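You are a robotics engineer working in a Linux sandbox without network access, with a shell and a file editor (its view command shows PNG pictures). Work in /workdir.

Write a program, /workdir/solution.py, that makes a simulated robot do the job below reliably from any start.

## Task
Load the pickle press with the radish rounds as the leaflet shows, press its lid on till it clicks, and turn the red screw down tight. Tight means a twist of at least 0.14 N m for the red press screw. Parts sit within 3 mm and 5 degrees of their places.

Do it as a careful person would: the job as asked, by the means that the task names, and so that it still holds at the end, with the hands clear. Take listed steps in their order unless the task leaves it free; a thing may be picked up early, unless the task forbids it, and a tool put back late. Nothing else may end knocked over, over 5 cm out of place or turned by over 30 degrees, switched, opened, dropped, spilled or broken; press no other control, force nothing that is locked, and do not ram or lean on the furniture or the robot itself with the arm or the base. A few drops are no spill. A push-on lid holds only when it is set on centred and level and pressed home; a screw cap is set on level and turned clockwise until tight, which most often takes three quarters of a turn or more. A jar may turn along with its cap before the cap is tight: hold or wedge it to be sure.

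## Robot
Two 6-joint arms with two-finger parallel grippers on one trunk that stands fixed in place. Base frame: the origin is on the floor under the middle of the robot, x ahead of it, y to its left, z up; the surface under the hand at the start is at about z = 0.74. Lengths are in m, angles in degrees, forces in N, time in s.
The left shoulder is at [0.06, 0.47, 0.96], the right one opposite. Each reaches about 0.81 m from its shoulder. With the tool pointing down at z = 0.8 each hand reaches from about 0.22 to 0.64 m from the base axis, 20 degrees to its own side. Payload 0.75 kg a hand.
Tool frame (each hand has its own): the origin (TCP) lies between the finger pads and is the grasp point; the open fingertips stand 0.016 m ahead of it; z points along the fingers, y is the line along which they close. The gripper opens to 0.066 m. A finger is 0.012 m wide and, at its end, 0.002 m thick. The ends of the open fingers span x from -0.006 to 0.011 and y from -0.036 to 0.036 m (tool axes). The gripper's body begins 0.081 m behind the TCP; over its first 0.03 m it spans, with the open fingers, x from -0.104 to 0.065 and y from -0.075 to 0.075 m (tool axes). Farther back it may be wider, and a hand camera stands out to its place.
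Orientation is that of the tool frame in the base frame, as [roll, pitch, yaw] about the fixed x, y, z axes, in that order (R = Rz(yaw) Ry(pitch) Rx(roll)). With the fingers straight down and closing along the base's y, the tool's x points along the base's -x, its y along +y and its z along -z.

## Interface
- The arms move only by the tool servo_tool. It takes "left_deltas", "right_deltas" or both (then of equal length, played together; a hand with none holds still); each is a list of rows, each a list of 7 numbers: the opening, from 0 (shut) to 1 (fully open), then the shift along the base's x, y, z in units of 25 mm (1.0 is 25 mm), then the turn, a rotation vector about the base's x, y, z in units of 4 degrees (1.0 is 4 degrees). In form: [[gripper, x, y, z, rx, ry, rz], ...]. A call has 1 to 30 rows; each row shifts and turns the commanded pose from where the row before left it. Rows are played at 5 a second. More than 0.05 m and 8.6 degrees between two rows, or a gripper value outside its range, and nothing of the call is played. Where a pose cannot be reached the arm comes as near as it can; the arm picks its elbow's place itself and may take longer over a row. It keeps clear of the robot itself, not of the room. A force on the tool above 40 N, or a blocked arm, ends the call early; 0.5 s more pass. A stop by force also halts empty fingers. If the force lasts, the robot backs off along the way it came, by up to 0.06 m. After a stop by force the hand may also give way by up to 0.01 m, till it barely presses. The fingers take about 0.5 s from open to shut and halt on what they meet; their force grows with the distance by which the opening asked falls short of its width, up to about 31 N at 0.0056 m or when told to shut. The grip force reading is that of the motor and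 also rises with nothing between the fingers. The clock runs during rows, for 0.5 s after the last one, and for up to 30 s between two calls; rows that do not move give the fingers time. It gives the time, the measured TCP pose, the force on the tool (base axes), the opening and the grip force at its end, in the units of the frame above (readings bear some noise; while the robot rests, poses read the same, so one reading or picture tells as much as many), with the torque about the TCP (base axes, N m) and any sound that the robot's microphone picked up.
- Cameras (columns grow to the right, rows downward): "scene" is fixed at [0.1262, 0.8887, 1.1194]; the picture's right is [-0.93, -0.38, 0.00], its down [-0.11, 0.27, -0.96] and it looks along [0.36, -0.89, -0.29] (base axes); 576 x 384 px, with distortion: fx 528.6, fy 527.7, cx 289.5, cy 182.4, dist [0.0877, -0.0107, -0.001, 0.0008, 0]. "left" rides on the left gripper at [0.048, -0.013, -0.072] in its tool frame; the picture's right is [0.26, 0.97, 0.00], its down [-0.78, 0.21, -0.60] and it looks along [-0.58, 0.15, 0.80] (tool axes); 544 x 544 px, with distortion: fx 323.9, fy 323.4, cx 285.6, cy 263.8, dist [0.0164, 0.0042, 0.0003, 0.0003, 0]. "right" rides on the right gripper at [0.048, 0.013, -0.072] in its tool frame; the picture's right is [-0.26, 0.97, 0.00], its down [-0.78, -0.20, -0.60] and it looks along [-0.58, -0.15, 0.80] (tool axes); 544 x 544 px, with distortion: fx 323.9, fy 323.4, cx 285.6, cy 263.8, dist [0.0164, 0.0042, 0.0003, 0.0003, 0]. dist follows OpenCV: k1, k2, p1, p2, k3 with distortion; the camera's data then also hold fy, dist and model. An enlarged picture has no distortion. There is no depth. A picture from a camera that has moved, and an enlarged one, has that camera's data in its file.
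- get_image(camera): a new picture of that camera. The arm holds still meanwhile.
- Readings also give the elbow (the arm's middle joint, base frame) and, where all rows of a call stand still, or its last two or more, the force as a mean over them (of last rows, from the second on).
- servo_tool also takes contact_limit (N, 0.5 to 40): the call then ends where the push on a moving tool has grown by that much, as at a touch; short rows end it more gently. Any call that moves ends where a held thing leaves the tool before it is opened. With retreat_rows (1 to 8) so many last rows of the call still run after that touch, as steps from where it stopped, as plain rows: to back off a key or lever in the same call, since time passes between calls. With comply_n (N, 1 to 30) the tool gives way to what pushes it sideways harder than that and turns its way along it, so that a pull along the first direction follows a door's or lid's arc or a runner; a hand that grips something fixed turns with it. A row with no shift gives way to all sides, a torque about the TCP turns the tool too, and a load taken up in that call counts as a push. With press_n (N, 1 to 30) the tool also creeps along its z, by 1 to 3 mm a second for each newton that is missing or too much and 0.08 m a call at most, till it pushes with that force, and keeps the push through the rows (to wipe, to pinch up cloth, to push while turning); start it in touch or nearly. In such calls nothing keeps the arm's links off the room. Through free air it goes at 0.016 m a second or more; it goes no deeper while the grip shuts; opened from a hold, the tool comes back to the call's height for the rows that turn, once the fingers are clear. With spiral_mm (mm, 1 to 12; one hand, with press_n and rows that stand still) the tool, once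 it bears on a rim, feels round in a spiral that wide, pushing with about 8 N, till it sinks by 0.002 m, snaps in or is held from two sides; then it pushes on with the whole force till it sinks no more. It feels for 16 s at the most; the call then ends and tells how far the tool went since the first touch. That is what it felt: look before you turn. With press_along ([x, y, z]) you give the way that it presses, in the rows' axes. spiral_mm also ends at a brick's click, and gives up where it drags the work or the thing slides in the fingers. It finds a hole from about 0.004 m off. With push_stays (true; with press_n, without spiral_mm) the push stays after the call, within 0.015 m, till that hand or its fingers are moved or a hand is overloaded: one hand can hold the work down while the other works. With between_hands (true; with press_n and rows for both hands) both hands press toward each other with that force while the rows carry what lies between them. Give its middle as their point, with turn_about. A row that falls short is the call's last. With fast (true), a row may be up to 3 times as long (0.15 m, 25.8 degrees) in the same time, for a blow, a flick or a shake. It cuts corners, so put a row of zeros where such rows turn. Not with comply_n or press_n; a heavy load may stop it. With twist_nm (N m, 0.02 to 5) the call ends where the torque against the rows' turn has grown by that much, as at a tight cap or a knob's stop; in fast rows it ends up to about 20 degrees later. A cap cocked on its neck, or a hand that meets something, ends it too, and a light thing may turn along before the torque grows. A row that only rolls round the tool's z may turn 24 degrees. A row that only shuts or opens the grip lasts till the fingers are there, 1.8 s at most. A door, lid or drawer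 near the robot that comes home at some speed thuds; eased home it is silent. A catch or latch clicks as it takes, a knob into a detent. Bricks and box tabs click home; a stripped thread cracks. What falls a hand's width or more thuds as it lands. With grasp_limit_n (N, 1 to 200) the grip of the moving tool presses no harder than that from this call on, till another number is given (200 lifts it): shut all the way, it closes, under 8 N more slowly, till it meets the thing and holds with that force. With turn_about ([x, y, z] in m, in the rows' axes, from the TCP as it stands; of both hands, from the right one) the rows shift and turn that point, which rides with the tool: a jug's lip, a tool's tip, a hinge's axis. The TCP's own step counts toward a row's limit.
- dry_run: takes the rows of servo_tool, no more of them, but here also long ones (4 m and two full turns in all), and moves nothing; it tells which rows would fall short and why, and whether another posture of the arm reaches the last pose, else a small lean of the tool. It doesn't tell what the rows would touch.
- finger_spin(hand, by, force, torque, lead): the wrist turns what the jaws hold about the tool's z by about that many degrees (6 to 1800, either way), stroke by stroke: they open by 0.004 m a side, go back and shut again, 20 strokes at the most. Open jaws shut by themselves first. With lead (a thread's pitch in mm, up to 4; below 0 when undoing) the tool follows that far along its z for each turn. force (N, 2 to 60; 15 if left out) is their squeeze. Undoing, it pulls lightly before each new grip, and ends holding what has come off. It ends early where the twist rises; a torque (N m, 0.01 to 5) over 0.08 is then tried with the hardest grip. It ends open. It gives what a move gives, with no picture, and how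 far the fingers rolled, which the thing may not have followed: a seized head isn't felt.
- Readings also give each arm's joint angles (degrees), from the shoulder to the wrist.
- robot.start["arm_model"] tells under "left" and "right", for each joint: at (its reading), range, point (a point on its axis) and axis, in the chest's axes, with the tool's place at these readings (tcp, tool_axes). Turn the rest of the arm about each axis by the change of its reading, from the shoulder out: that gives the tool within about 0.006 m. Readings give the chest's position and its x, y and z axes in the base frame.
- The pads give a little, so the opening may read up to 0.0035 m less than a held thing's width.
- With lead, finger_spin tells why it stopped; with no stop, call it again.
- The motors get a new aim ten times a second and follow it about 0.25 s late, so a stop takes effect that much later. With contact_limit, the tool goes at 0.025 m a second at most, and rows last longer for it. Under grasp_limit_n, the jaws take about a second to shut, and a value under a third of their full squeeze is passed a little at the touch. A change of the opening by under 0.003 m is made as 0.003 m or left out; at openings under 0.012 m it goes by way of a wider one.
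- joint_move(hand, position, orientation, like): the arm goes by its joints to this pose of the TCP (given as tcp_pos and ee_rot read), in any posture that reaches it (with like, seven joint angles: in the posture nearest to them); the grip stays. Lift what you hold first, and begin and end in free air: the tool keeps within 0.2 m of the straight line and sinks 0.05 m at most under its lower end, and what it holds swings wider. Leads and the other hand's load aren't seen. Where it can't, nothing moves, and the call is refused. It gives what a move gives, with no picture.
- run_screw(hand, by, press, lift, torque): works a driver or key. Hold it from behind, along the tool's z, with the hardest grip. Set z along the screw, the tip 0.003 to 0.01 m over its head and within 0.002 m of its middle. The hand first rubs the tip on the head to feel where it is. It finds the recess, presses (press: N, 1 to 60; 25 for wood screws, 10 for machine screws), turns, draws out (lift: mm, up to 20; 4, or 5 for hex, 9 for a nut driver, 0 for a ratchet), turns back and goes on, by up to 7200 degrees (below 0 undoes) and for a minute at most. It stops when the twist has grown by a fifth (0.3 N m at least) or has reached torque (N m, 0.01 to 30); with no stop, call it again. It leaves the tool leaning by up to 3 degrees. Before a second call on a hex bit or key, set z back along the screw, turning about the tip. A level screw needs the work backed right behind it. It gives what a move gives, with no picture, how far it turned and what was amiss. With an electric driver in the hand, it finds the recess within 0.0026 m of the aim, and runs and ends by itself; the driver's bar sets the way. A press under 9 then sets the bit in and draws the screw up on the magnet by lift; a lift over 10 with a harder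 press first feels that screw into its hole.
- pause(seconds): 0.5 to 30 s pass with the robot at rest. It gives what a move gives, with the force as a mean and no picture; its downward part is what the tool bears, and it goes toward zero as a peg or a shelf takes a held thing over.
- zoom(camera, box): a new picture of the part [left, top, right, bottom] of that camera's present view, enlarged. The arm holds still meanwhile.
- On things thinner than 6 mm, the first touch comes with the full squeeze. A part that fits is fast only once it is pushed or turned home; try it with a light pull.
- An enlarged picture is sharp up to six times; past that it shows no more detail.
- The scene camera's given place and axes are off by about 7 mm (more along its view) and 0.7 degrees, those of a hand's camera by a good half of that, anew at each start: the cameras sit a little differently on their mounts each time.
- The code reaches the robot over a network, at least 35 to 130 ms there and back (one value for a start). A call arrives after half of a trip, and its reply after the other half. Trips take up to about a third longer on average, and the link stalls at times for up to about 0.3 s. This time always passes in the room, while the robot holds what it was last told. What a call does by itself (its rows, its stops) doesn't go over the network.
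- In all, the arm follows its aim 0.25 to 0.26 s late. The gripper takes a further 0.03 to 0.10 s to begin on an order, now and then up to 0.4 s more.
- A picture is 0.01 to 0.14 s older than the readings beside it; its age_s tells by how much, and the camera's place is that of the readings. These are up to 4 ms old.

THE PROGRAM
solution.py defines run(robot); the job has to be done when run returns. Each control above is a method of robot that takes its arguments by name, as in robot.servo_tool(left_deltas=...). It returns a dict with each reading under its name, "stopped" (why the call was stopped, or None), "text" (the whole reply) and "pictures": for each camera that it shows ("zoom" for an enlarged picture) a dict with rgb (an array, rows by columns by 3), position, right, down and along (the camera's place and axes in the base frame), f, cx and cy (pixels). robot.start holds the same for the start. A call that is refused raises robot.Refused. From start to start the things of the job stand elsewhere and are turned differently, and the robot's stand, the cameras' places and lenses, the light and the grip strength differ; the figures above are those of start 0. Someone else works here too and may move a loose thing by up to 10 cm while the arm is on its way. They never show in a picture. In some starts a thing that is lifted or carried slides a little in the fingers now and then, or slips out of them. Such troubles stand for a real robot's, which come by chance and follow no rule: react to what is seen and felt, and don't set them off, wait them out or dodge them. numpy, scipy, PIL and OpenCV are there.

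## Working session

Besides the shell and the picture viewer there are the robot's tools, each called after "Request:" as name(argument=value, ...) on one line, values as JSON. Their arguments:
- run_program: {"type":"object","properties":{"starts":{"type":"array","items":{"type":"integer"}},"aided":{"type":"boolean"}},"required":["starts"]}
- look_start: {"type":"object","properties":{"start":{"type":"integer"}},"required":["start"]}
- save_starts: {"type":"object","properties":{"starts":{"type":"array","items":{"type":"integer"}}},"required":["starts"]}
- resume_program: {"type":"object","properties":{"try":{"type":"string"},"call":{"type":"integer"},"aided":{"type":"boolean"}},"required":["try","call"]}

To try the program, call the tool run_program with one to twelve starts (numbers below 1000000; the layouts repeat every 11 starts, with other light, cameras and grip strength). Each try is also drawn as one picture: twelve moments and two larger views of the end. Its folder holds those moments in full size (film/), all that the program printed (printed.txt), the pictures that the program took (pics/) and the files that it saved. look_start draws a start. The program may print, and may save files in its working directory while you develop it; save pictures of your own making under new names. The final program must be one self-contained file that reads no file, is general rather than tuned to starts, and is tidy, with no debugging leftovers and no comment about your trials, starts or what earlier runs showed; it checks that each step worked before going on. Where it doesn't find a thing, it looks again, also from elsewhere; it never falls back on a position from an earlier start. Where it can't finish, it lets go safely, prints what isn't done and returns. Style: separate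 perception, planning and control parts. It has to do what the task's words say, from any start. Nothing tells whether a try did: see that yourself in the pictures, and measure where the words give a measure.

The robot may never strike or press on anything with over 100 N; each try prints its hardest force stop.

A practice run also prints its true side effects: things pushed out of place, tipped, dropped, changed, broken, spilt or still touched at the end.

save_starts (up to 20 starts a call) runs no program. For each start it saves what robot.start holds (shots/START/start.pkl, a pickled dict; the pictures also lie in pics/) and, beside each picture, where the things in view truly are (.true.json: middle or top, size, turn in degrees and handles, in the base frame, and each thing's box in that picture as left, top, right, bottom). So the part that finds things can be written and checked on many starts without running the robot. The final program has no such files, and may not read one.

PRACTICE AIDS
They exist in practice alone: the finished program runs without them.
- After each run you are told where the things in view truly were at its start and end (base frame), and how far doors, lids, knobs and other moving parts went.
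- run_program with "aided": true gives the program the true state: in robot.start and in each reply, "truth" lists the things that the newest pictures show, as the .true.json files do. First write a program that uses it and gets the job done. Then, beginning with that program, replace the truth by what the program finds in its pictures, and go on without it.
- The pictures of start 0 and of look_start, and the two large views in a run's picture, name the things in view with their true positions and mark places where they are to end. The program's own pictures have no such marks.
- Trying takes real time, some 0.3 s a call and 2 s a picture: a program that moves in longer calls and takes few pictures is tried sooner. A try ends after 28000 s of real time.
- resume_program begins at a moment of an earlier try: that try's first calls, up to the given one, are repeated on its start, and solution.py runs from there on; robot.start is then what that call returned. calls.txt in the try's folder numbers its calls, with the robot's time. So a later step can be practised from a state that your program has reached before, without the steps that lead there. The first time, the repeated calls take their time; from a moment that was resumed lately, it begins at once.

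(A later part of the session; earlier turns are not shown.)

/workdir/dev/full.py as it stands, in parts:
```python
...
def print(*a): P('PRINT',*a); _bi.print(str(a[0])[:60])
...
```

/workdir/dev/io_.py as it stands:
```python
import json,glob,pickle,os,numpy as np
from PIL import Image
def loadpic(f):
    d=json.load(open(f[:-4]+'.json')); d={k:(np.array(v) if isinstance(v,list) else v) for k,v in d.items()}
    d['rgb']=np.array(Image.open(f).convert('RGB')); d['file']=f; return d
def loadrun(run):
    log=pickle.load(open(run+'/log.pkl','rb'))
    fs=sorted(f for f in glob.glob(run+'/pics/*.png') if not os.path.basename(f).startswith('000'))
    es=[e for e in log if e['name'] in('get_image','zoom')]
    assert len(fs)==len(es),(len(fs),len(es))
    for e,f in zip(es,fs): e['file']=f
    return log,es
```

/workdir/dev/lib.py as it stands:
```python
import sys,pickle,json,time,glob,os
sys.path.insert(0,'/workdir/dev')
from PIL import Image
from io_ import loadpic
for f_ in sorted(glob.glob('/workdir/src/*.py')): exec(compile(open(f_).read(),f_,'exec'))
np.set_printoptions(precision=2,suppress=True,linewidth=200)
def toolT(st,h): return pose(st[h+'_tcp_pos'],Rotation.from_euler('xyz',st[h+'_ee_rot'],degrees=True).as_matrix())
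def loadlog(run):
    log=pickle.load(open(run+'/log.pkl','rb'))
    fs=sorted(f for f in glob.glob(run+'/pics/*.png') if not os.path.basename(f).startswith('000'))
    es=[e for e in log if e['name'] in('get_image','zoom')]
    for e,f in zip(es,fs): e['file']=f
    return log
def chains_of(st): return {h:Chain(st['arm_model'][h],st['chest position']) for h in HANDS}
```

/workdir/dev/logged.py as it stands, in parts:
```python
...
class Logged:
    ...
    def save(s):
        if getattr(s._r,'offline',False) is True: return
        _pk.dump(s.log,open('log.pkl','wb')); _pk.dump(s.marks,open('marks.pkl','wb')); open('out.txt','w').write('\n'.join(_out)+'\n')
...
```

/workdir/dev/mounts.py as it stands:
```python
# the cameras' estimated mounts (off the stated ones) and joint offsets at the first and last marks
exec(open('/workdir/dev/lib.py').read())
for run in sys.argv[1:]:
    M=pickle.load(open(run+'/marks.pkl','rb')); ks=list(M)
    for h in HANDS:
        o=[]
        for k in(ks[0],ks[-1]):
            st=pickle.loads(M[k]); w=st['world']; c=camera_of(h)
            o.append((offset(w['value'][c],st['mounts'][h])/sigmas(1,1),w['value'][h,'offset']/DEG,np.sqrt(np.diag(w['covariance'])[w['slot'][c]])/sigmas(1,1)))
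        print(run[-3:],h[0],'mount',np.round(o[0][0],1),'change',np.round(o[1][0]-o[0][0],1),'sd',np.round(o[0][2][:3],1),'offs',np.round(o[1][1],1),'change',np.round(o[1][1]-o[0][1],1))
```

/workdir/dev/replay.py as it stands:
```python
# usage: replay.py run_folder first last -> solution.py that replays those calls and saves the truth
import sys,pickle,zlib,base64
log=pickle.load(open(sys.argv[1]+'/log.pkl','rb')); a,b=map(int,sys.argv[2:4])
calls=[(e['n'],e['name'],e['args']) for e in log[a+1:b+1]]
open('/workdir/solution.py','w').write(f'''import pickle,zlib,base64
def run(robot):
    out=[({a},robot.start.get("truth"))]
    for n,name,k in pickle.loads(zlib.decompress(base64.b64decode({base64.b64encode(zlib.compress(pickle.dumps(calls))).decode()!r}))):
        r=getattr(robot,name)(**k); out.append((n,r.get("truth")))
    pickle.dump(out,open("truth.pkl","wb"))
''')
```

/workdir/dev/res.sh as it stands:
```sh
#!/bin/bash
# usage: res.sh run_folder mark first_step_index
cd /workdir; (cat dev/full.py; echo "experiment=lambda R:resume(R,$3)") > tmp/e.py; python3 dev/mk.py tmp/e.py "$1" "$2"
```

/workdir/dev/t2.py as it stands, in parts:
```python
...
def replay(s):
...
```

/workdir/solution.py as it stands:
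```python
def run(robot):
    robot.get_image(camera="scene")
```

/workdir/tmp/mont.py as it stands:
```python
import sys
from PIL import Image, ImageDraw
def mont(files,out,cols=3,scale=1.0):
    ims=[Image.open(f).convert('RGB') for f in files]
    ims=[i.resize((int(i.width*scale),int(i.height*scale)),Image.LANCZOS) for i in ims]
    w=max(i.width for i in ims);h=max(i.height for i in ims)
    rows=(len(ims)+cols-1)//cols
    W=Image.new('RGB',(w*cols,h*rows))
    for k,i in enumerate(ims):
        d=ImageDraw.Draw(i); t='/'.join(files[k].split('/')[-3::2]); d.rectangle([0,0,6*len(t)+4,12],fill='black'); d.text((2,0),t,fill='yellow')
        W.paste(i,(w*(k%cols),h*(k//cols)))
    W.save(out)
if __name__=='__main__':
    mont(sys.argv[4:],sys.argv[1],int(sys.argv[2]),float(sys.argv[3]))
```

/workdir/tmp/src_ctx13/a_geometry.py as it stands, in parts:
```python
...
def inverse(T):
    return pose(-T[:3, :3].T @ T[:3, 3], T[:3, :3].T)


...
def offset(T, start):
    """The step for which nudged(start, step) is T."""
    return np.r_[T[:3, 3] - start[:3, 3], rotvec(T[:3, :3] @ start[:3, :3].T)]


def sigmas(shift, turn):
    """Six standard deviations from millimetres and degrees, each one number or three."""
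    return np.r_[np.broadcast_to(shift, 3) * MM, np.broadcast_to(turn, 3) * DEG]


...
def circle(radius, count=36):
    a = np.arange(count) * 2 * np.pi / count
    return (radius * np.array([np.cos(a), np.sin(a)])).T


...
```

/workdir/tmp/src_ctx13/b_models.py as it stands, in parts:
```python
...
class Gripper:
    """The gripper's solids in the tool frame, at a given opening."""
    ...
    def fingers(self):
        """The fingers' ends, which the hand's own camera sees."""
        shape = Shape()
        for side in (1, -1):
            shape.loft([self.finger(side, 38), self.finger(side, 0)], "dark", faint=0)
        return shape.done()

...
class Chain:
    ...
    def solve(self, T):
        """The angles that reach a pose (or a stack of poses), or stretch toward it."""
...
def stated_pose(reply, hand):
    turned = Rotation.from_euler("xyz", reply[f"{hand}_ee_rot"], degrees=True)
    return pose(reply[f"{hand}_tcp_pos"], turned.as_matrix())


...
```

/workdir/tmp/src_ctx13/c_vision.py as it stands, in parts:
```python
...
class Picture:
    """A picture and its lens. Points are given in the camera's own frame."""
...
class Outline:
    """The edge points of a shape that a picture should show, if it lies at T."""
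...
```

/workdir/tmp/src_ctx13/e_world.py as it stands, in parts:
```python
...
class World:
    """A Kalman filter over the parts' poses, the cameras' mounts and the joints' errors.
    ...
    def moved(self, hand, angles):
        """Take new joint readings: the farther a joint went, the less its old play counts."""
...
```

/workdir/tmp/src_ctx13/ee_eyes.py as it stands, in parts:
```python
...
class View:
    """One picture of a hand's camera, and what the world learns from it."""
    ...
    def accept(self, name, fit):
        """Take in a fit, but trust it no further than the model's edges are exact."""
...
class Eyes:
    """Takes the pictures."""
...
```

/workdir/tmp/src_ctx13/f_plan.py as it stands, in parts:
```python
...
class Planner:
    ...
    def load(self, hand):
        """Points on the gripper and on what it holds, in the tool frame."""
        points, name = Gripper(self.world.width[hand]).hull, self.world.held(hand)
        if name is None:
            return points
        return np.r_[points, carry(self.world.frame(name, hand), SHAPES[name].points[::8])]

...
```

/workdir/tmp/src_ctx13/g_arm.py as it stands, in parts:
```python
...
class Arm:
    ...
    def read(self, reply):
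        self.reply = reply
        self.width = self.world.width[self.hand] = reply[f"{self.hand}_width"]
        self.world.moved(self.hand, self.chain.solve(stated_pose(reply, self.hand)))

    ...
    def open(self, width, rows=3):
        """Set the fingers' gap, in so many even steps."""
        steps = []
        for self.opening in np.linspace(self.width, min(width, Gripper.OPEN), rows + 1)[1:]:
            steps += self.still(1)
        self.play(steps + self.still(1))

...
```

Request:
resume_program(try="061_start247", call=265)

```text
start 247: the program ran to its end; ended at 538 s after 1 calls; force stops 0; side effects: none; picture: runs/063_start247/film.png
truly, at the start (base frame, m): pickle press tub middle [0.453, -0.055, 0.773], turned -90.0 degrees; drain rack middle [0.312, -0.057, 0.753], turned -80.0 degrees; pressure plate middle [0.297, 0.082, 0.751], turned -99.0 degrees; radish round middle [0.317, -0.179, 0.759], turned 179.0 degrees; radish round middle [0.383, -0.182, 0.759], turned -9.0 degrees; radish round middle [0.56, -0.09, 0.751], turned 122.0 degrees; radish round middle [0.582, -0.16, 0.751], turned 82.0 degrees; pickle press lid middle [0.442, 0.088, 0.757], turned -92.0 degrees; red press screw middle [0.558, -0.029, 0.761], turned -121.0 degrees; blue guest cup middle [0.423, -0.28, 0.773], turned -90.0 degrees; steel tea infuser middle [0.283, -0.28, 0.762], turned -90.0 degrees; tea ball middle [0.353, -0.28, 0.751], turned -90.0 degrees; screw holder middle [0.565, 0.02, 0.755], turned -90.0 degrees; radish dish middle [0.378, -0.178, 0.744], turned -84.0 degrees; wooden saucer middle [0.523, -0.28, 0.746], turned -90.0 degrees; pink napkin middle [0.367, -0.48, 0.746], its own corners [[0.253, -0.389, 0.744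], [0.266, -0.633, 0.753], [0.369, -0.406, 0.745], [0.502, -0.374, 0.744]], 66% lying open
truly, at the end (base frame, m): pickle press tub middle [0.45, -0.055, 0.773], turned -90.0 degrees; drain rack middle [0.451, -0.054, 0.756], turned -90.0 degrees; pressure plate middle [0.45, -0.056, 0.783], turned 179.0 degrees; radish round middle [0.424, -0.027, 0.761], turned -8.0 degrees; radish round middle [0.478, -0.028, 0.761], turned 131.0 degrees; pickle press lid middle [0.45, -0.055, 0.816], turned 179.0 degrees; red press screw middle [0.45, -0.055, 0.834], turned 0.0 degrees; radish dish middle [0.378, -0.178, 0.744], turned -84.0 degrees; screw holder middle [0.565, 0.02, 0.755], turned -90.0 degrees; steel tea infuser middle [0.283, -0.28, 0.762], turned -90.0 degrees; pink napkin middle [0.367, -0.48, 0.746], its own corners [[0.253, -0.389, 0.744], [0.266, -0.633, 0.753], [0.369, -0.406, 0.745], [0.502, -0.374, 0.744]], 66% lying open; blue guest cup middle [0.423, -0.28, 0.773], turned -90.0 degrees; tea ball middle [0.353, -0.28, 0.751], turned -90.0 degrees; wooden saucer middle [0.523, -0.28, 0.746], turned -90.0 degrees; blue cup lid middle [0.62, -0.31, 0.755], turned -90.0 degrees; pickle leaflet middle [0.798, -0.087, 0.873], turned -95.0 degrees
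```

Request:
resume_program(try="061_start247", call=516)

```text
start 247: the program ran to its end; ended at 1006 s after 1 calls; force stops 0; side effects: none; picture: runs/064_start247/film.png
truly, at the start (base frame, m): pickle press tub middle [0.453, -0.055, 0.773], turned -90.0 degrees; drain rack middle [0.312, -0.057, 0.753], turned -80.0 degrees; pressure plate middle [0.297, 0.082, 0.751], turned -99.0 degrees; radish round middle [0.317, -0.179, 0.759], turned 179.0 degrees; radish round middle [0.383, -0.182, 0.759], turned -9.0 degrees; radish round middle [0.56, -0.09, 0.751], turned 122.0 degrees; radish round middle [0.582, -0.16, 0.751], turned 82.0 degrees; pickle press lid middle [0.442, 0.088, 0.757], turned -92.0 degrees; red press screw middle [0.558, -0.029, 0.761], turned -121.0 degrees; blue guest cup middle [0.423, -0.28, 0.773], turned -90.0 degrees; steel tea infuser middle [0.283, -0.28, 0.762], turned -90.0 degrees; tea ball middle [0.353, -0.28, 0.751], turned -90.0 degrees; screw holder middle [0.565, 0.02, 0.755], turned -90.0 degrees; radish dish middle [0.378, -0.178, 0.744], turned -84.0 degrees; wooden saucer middle [0.523, -0.28, 0.746], turned -90.0 degrees; pink napkin middle [0.367, -0.48, 0.746], its own corners [[0.253, -0.389, 0.744], [0.266, -0.633, 0.753], [0.369, -0.406, 0.745], [0.502, -0.374, 0.744]], 66% lying open
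truly, at the end (base frame, m): pickle press tub middle [0.453, -0.057, 0.773], turned -94.0 degrees; drain rack middle [0.454, -0.057, 0.756], turned -94.0 degrees; pressure plate middle [0.454, -0.058, 0.783], turned 176.0 degrees; radish round middle [0.43, -0.027, 0.761], turned -12.0 degrees; radish round middle [0.484, -0.032, 0.761], turned 127.0 degrees; pickle press lid middle [0.453, -0.057, 0.816], turned 176.0 degrees; red press screw middle [0.453, -0.057, 0.823], turned -18.0 degrees; steel tea infuser middle [0.283, -0.28, 0.762], turned -90.0 degrees; pink napkin middle [0.367, -0.48, 0.746], its own corners [[0.253, -0.389, 0.744], [0.266, -0.633, 0.753], [0.369, -0.406, 0.745], [0.502, -0.374, 0.744]], 66% lying open; blue guest cup middle [0.423, -0.28, 0.773], turned -90.0 degrees; radish dish middle [0.378, -0.178, 0.744], turned -84.0 degrees; wooden saucer middle [0.523, -0.28, 0.746], turned -90.0 degrees; blue cup lid middle [0.62, -0.31, 0.755], turned -90.0 degrees
```

```bash
cd /workdir && export OMP_NUM_THREADS=1; grep -B14 -A8 "PRINT the right arm" runs/061_start249/out.txt | grep -v "sees" | cut -c1-220; echo ======; grep -B12 -A6 "PRINT the fingers couldn" runs/061_start251/out.txt | cut -c1-160; echo =====; grep -B6 -A10 "PRINT the radish 3 slipped" runs/061_start251/out.txt | grep -v sees | cut -c1-160
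```

```text
[127]   inspect {'radish 3': True} [array([28.7, 28.1, 10.2,  0.3, -0.8,  0. ])]
[127]   rests True [ 0.3 -0.4 -0.3  0.3 -0.8  0. ]
MARK lay_round radish 4 call 127
[127] TAKE radish 4 4.8 right radish head 50 vert 26 
  [130] servo_tool {'right hand out of reach, approached as far as the arm can': 'row 14 (row 14: joint 2 at its end (1 is at the shoulder); short by 0.005 m and 0.0 degrees)'}
PRINT the right arm was stopped: right hand out of reach, approached as far as the arm can; trying again
[130] LET_GO
[132] RELOCATE radish 4
[134] TAKE radish 4 4.9 right radish head 10 vert 27 
======
    [21] right sees radish 2: True 29/30 s=1 [ 0.3  0.7  0.4  0.  -0.1 -0.2]
    [21] right sees radish 4: True 65/66 s=4 [-1.2  2.5 -4.9  0.7  0.5  0.4]
    [23] right sees screw: True 27/27 s=1 [ 0.1 -0.3 -1.1 -0.9 -0.1  0. ]
    [23] right sees radish 1: True 45/45 s=2 [ 0.3 -1.2  1.5  1.5 -0.2 -0. ]
MARK insert rack call 23
[23] TAKE rack 0.0 left rack head 180 vert 0 
    [25] left sees tub: True 27/28 s=12 [-1.5  4.4  2.3 -0.3 -0.1  0.1]
    [25] left sees rack: True 146/151 s=10 [ 1.   0.8  3.2  0.1  0.2 -0.6]
    [25] left sees radish 2: True 53/55 s=4 [ 1.2  0.2  0.9  0.1 -0.3 -0.6]
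    [25] left sees radish 4: True 16/16 s=7 [ 1.5 -1.2  2.2 -0.3 -0.2 -0.4]
    [27] left sees rack: True 121/127 s=5 [ 0.4  0.4  1.4 -0.1  0.1  0.1]
[39]   follows False [ 3.  -4.5  4.9 -1.  -0.7 -0.1]
PRINT the fingers couldn't close on the rack; trying again
[39] LET_GO
[41] RELOCATE rack
    [43] left sees tub: True 70/74 s=3 [ 1.  -1.   1.1  0.   0.1  0. ]
    [43] left sees plate: True 97/97 s=8 [ 0.2 -0.9  1.6 -0.1 -0.1 -0.2]
    [43] left sees lid: True 44/45 s=1 [-0.2 -0.1  0.5  0.  -0.  -0.1]
    [43] left sees screw: True 25/31 s=1 [ 0.  -0.3  0.8 -0.  -0.1  0.2]
=====
[87]   follows True [0.2 0.5 0.3 0.2 0.2 0.1]
[90]   took 0.0376 [-0.7 -1.  -0.5 -0.7 -0.6 -1. ]
  [91] servo_tool {'stopped': 'stopped in row 6 (left hand): the held thing left the tool; the commanded pose is now the measured one', 'heard': 'thud', 'stoppe
PRINT the radish 3 slipped out of the fingers; trying again
[92] LET_GO
[94] RELOCATE radish 3
[96] TAKE radish 3 4.2 left radish head -20 vert 17 
```

```bash
cd /workdir && export OMP_NUM_THREADS=1; python3 dev/mounts.py runs/061_start251; grep FINGERS runs/061_start251/out.txt; python3 - <<'E'
exec(open('/workdir/dev/lib.py').read())
log=pickle.load(open('runs/061_start251/log.pkl','rb'))
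for e in log[24:41]:
    print(e['n'],e['name'][:5],e.get('left_tcp_pos'),e.get('left_force'),e.get('left_width'),e.get('stopped'))
E
cat dev/pics.py; python3 dev/pics.py 061_start251 2 4 6 27
```

```text
251 l mount [-6.   0.1  4.   0.3  0.2  0.4] change [ 2.  -0.6 -3.9  0.   0.   0.1] sd [0.3 0.4 0.4] offs [ 1.3 -0.4 -0.1 -2.2  0.5  1.7] change [ 0.4 -0.3  1.4  0.1 -1.2  0.2]
251 r mount [ 2.6  2.5  1.6 -0.2  0.1  0.1] change [ 1.  -0.2 -0.1 -0.2 -0.5 -0.1] sd [0.4 0.4 0.5] offs [ 0.6  0.2 -0.3 -0.6 -1.6  1.3] change [ 0.1  0.   0.3 -0.1 -0.3  0. ]
[2] FINGERS left 0.91 0.81 [ 2.  -1.9 -6.8 -0.3  0.6 -0.2]
[4] FINGERS left 0.91 0.81 [ 2.  -2.  -6.7 -0.3  0.6 -0.2]
[6] FINGERS left 0.89 0.79 [ 2.  -2.  -6.7 -0.3  0.7 -0.2]
[9] FINGERS right 1.00 0.94 [-1.9  3.7  0.6 -0.2 -0.2 -0.2]
24 servo [0.305, 0.1774, 0.8157] [-2.4, 0.9, -0.6] 0.0179 None
25 get_i None None None None
26 servo [0.3039, 0.1745, 0.7723] [-0.1, 0.3, -2.2] 0.0179 None
27 get_i None None None None
28 servo [0.307, 0.171, 0.7697] [-2.9, 3.0, 7.9] 0.0179 None
29 servo [0.308, 0.1704, 0.7692] [-2.8, 1.2, 11.5] 0.0182 None
30 servo [0.3082, 0.1702, 0.7692] [-3.9, 3.9, 12.3] 0.0182 None
31 servo [0.3084, 0.1699, 0.7692] [-4.7, 4.1, 13.4] 0.0182 None
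32 servo [0.3084, 0.1696, 0.7694] [-5.7, 7.0, 12.0] 0.0181 None
33 servo [0.3086, 0.1695, 0.7693] [-5.2, 5.2, 11.6] 0.0181 None
34 servo [0.3088, 0.1692, 0.7693] [0.6, -0.4, 16.4] 0.0181 None
35 servo [0.3088, 0.1691, 0.7694] [-4.8, 5.1, 10.4] 0.0181 None
36 servo [0.309, 0.1689, 0.7693] [-3.5, 4.3, 16.7] 0.0179 None
37 servo [0.3092, 0.1688, 0.7693] [-1.1, 1.0, 15.9] 0.0181 None
38 servo [0.3093, 0.1687, 0.7694] [-1.1, 1.4, 13.3] 0.0181 None
39 servo [0.3093, 0.1686, 0.7695] [-1.0, -0.3, 15.6] 0.0181 None
40 servo [0.3097, 0.1689, 0.7698] [0.4, -0.6, -0.5] 0.0239 None
# usage: pics.py run call call ... -> tmp/m.png
exec(open('/workdir/dev/lib.py').read())
log=loadlog('runs/'+sys.argv[1]); fs=[log[int(c)]['file'] for c in sys.argv[2:]]
os.system(f'python3 tmp/mont.py tmp/m.png {min(len(fs),4)} 0.9 '+' '.join(fs))
```

View /workdir/tmp/m.png

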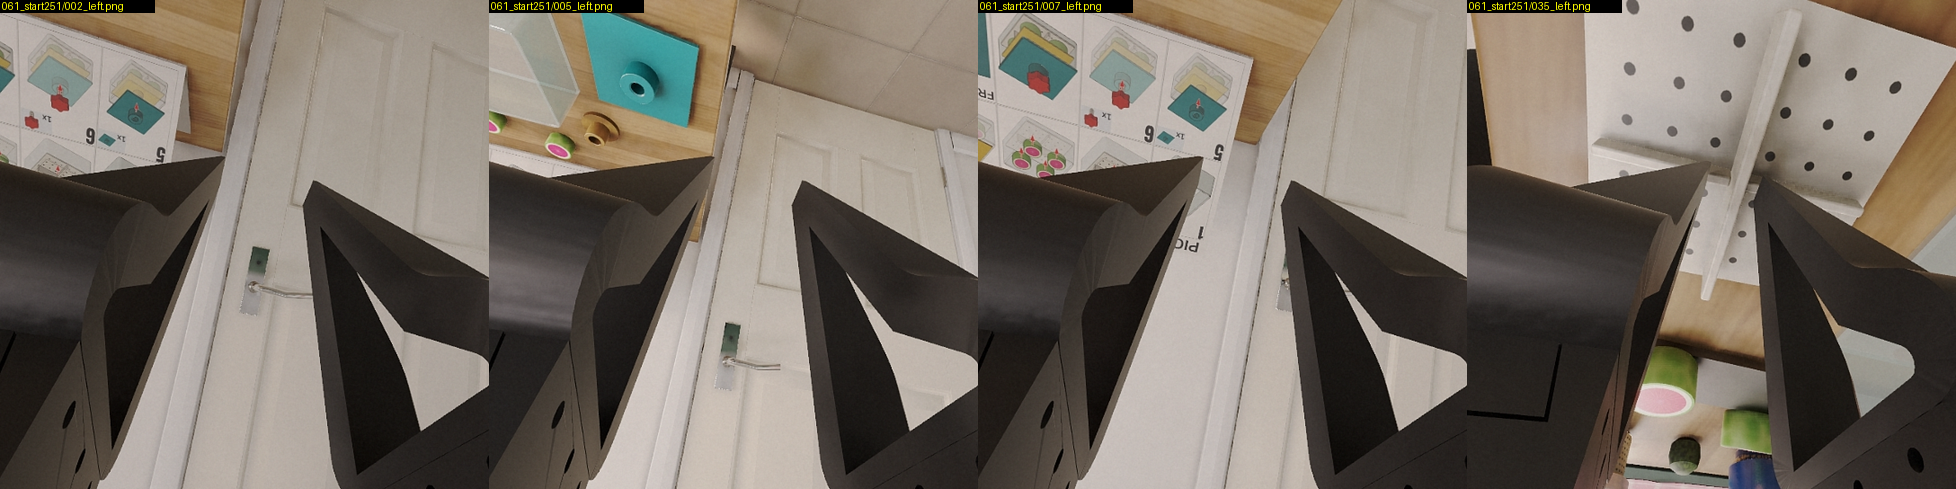

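```bash
cd /workdir && export OMP_NUM_THREADS=1; cat dev/fing.py; cat dev/lib.py
```

```text
# the finger fits of the first pictures against the mount at the run's end
exec(open('/workdir/dev/lib.py').read())
import replay
rows=[]
for run in sys.argv[1:]:
    if not os.path.exists(run+'/marks.pkl'): continue
    M=pickle.load(open(run+'/marks.pkl','rb'))
    if not M: continue
    F=replay.Fake(run)
    if F.log[1]['n']!=1: continue
    w_end=pickle.loads(M[list(M)[-1]])['world']
    for e in [e for e in F.log[:7] if e['name']=='get_image'][:2]:
        h=e['args']['camera']; w=World(chains_of(F.start)); eyes=Eyes(F,w)
        last=[x for x in F.log[:e['n']] if h+'_width' in x][-1]
        for s in HANDS: w.width[s]=last[s+'_width']; w.moved(s,w.chains[s].solve(stated_pose(last,s)))
        v=View(w,h,Picture(F.reply(e)['pictures'][h]))
        f=Fit(v.picture,Gripper(w.width[h]).fingers(),w.frame(h,v.camera),w.spread(h,v.camera),np.zeros((0,3,3)))
        v.accept(h,f); d=offset(w.value[v.camera],w_end['value'][v.camera])[:3]/MM
        sg=f.outline.signed; m=f.match[:len(sg)]
        rows.append((run[-3:],h[0],f.share,m[sg].mean(),np.sqrt(np.average((f.measured[sg])**2,weights=m[sg])),f.count,*d))
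for r in sorted(rows,key=lambda r:r[3])[:22]: print(r[0],r[1],'share %.2f mean %.2f rms %.2f n %d  d %.1f %.1f %.1f'%r[2:])
A=np.array([r[2:] for r in rows]); print(len(A),np.percentile(A[:,0],[10,50,90]),np.percentile(A[:,1],[10,50,90]))
import sys,pickle,json,time,glob,os
sys.path.insert(0,'/workdir/dev')
from PIL import Image
from io_ import loadpic
for f_ in sorted(glob.glob('/workdir/src/*.py')): exec(compile(open(f_).read(),f_,'exec'))
np.set_printoptions(precision=2,suppress=True,linewidth=200)
def toolT(st,h): return pose(st[h+'_tcp_pos'],Rotation.from_euler('xyz',st[h+'_ee_rot'],degrees=True).as_matrix())
def loadlog(run):
    log=pickle.load(open(run+'/log.pkl','rb'))
    fs=sorted(f for f in glob.glob(run+'/pics/*.png') if not os.path.basename(f).startswith('000'))
    es=[e for e in log if e['name'] in('get_image','zoom')]
    for e,f in zip(es,fs): e['file']=f
    return log
def chains_of(st): return {h:Chain(st['arm_model'][h],st['chest position']) for h in HANDS}
```

```bash
cd /workdir && export OMP_NUM_THREADS=1; cat > dev/fing2.py <<'E'
# usage: fing2.py run call -> tmp/m.png: finger fit (green found / red not), and with the run's last mount (cyan)
exec(open('/workdir/dev/lib.py').read())
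import replay
run=sys.argv[1]; F=replay.Fake(run); e=F.log[int(sys.argv[2])]; M=pickle.load(open(run+'/marks.pkl','rb')); w_end=pickle.loads(M[list(M)[-1]])['world']
h=e['args']['camera']; w=World(chains_of(F.start)); eyes=Eyes(F,w)
last=[x for x in F.log[:e['n']] if h+'_width' in x][-1]
for s in HANDS: w.width[s]=last[s+'_width']; w.moved(s,w.chains[s].solve(stated_pose(last,s)))
v=View(w,h,Picture(F.reply(e)['pictures'][h])); f=v.fingers()
K=3; im=cv2.resize((255*(v.picture.rgb/255.)**.6).astype(np.uint8),None,fx=K,fy=K,interpolation=cv2.INTER_CUBIC)
for p,m,sg in zip(f.outline.pixels,f.match,f.outline.signed): cv2.circle(im,tuple(np.rint((p+.5)*K).astype(int)),3 if sg else 1,(0,255,0) if m>.25 else (255,0,0),-1)
o=Outline(v.picture,Gripper(w.width[h]).fingers(),inverse(w_end['value'][v.camera]),np.zeros((0,3,3)))
for p in o.pixels[o.signed]: cv2.circle(im,tuple(np.rint((p+.5)*K).astype(int)),2,(0,255,255),-1)
Image.fromarray(im[150*K:450*K,40*K:520*K]).save('tmp/m.png')
v.accept(h,f); print(w.width[h],offset(w.value[v.camera],w_end['value'][v.camera])/sigmas(1,1),np.sqrt(np.diag(w.covariance))[w.slot[v.camera]]/sigmas(1,1))
E
python3 dev/fing2.py runs/061_start251 2
```

```text
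Traceback (most recent call last):
  File "/workdir/dev/fing2.py", line 3, in <module>
    import replay
  File "/workdir/dev/replay.py", line 3, in <module>
    log=pickle.load(open(sys.argv[1]+'/log.pkl','rb')); a,b=map(int,sys.argv[2:4])
                                                        ^^^
ValueError: not enough values to unpack (expected 2, got 1)
```

View /workdir/tmp/m.png

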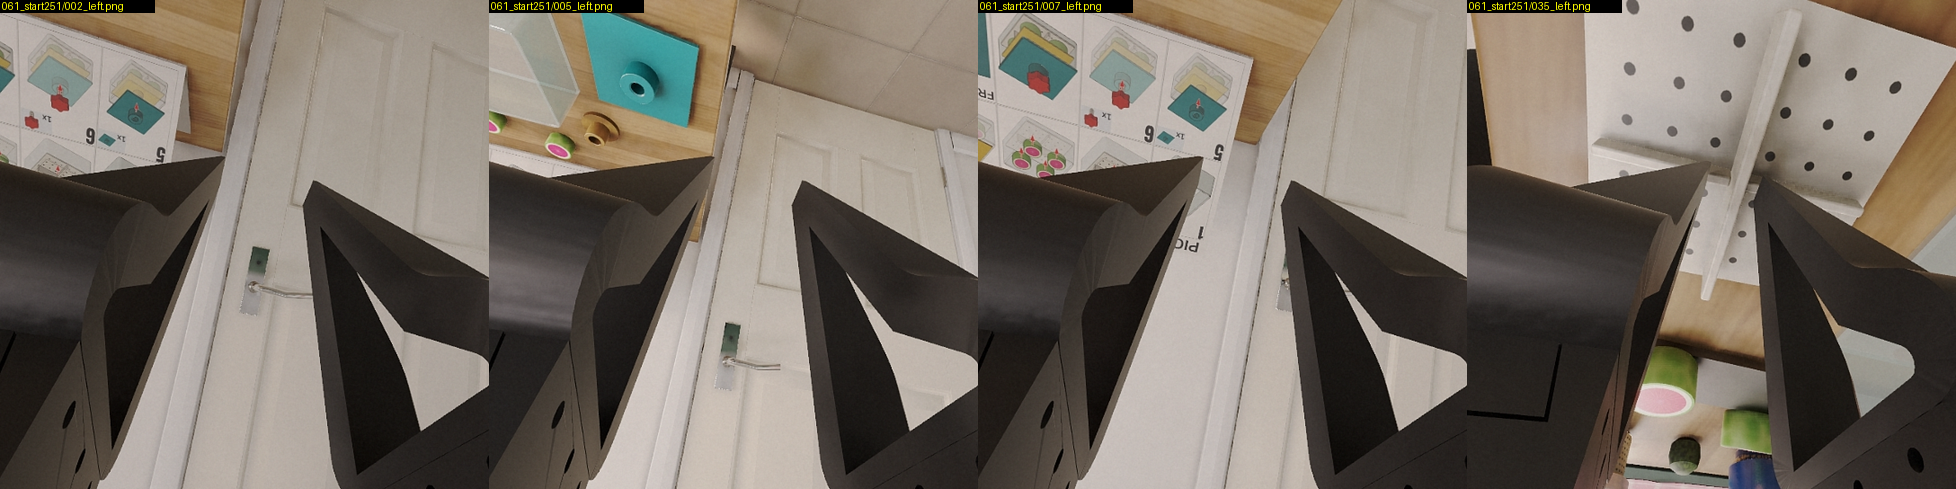

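```bash
cd /workdir && export OMP_NUM_THREADS=1; mv dev/replay.py dev/again.py; grep -rl "class Fake" --include=*.py . | head; grep -l "import replay\|from replay" dev/*.py; cat dev/io_.py
```

```text
dev/case.py
dev/findat.py
dev/fing.py
dev/fing2.py
dev/getsurvey.py
dev/rad1.py
dev/replay2.py
import json,glob,pickle,os,numpy as np
from PIL import Image
def loadpic(f):
    d=json.load(open(f[:-4]+'.json')); d={k:(np.array(v) if isinstance(v,list) else v) for k,v in d.items()}
    d['rgb']=np.array(Image.open(f).convert('RGB')); d['file']=f; return d
def loadrun(run):
    log=pickle.load(open(run+'/log.pkl','rb'))
    fs=sorted(f for f in glob.glob(run+'/pics/*.png') if not os.path.basename(f).startswith('000'))
    es=[e for e in log if e['name'] in('get_image','zoom')]
    assert len(fs)==len(es),(len(fs),len(es))
    for e,f in zip(es,fs): e['file']=f
    return log,es
```

```bash
cd /workdir && export OMP_NUM_THREADS=1; cat dev/replay2.py dev/findat.py | head -50
```

```text
# usage: replay2.py run 'mark' step_index call...   (replays present src from a mark, skipping ahead to the next call of the same kind)
import sys,os,pickle
sys.path.insert(0,'/workdir/dev')
from replay import *
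run,mark,step=sys.argv[1:4]; calls=[int(a) for a in sys.argv[4:]]
os.system(f'cp solution.py tmp/keep.py; bash dev/res.sh {run} "{mark}" {step}; mv solution.py tmp/rep.py; mv tmp/keep.py solution.py')
G={}; exec(compile(open('tmp/rep.py').read(),'tmp/rep.py','exec'),G)
f=Fake(run,max(calls)); f.k=pickle.loads(pickle.load(open(run+'/marks.pkl','rb'))[mark])['n']
try: G['run'](f)
except Stop: pass
print('\n'.join(l[:130] for l in G['_out'] if any(f'[{c}]' in l for c in calls) or 'Error' in l))
sheet(G,calls)
# usage: findat.py run 'mark' step name call...  : replays to each call, then prints what find() makes of that picture
import sys,os,pickle,copy,time
sys.path.insert(0,'/workdir/dev')
from replay import *
def states(run,calls):
    """Worlds and views at these calls, from the run's own program."""
    G={}; exec(compile(open(run+'/solution.py').read().replace('Arm.play=_chaos','Arm.play=_chaos if not OFF else _replayed'),run,'exec'),G:=dict(OFF=True,_replayed=None))
    f=Fake(run,max(calls)); out={}; play=G.get('_play',G['Arm'].play)
    def rep(self,rows,**o):
        if f.k+2<len(f.log) and f.log[f.k+2]['name']=='pause' and not f.log[f.k+1]['stopped'] and self.world.held(self.hand):
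            self.read(self.robot.servo_tool()); self.read(self.robot.pause()); self.lose_command(); self.check_load()
        return play(self,rows,**o)
    G['Arm'].play=rep
    view=G['Eyes'].view
    def v(self,*a):
        r=view(self,*a)
        if f.k in calls: out[f.k]=(copy.deepcopy({k:x for k,x in vars(r.world).items() if k!='chains'}),{h:c.shoulder for h,c in r.world.chains.items()},r.hand,f.reply(f.log[f.k])['pictures'],f.log[f.k].get('truth'))
        return r
    G['Eyes'].view=v
    try: G['run'](f)
    except Stop: pass
    return out
if __name__=='__main__':
    run=sys.argv[1]; calls=[int(c) for c in sys.argv[2:]]; os.makedirs('/workdir/cases',exist_ok=True)
    for c,s in states(run,calls).items(): pickle.dump(s,open(f'/workdir/cases/{os.path.basename(run)}_{c}.pkl','wb')); print('saved',c)
```

```bash
cd /workdir && export OMP_NUM_THREADS=1; cat > dev/replay.py <<'E'
# a robot that answers from a run's log
import pickle,numpy as np
from io_ import loadpic,loadrun
import glob
class Stop(BaseException): pass
class Fake:
    offline=True
    class Refused(Exception): pass
    def __init__(s,run,last=10**9):
        s.log,_=loadrun(run); s.k=0; s.last=last
        s.start=dict(s.log[0],pictures={c:loadpic(f'{run}/pics/000_{c}.png') for c in('left','right','scene')})
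    def reply(s,e):
        return dict(e,pictures={c:dict(p,rgb=loadpic(e['file'])['rgb']) for c,p in e['pics'].items()} if 'file' in e else {})
    def __getattr__(s,name):
        def g(**k):
            s.k+=1
            while s.k<len(s.log) and s.log[s.k]['name']!=name: s.k+=1
            if s.k>s.last or s.k>=len(s.log): raise Stop
            return s.reply(s.log[s.k])
        return g
E
python3 dev/fing2.py runs/061_start251 2
```

```text
0.03 [-1.97  0.57  4.02 -0.01 -0.11 -0.11] [0.36 0.4  0.44 0.25 0.24 0.24]
```

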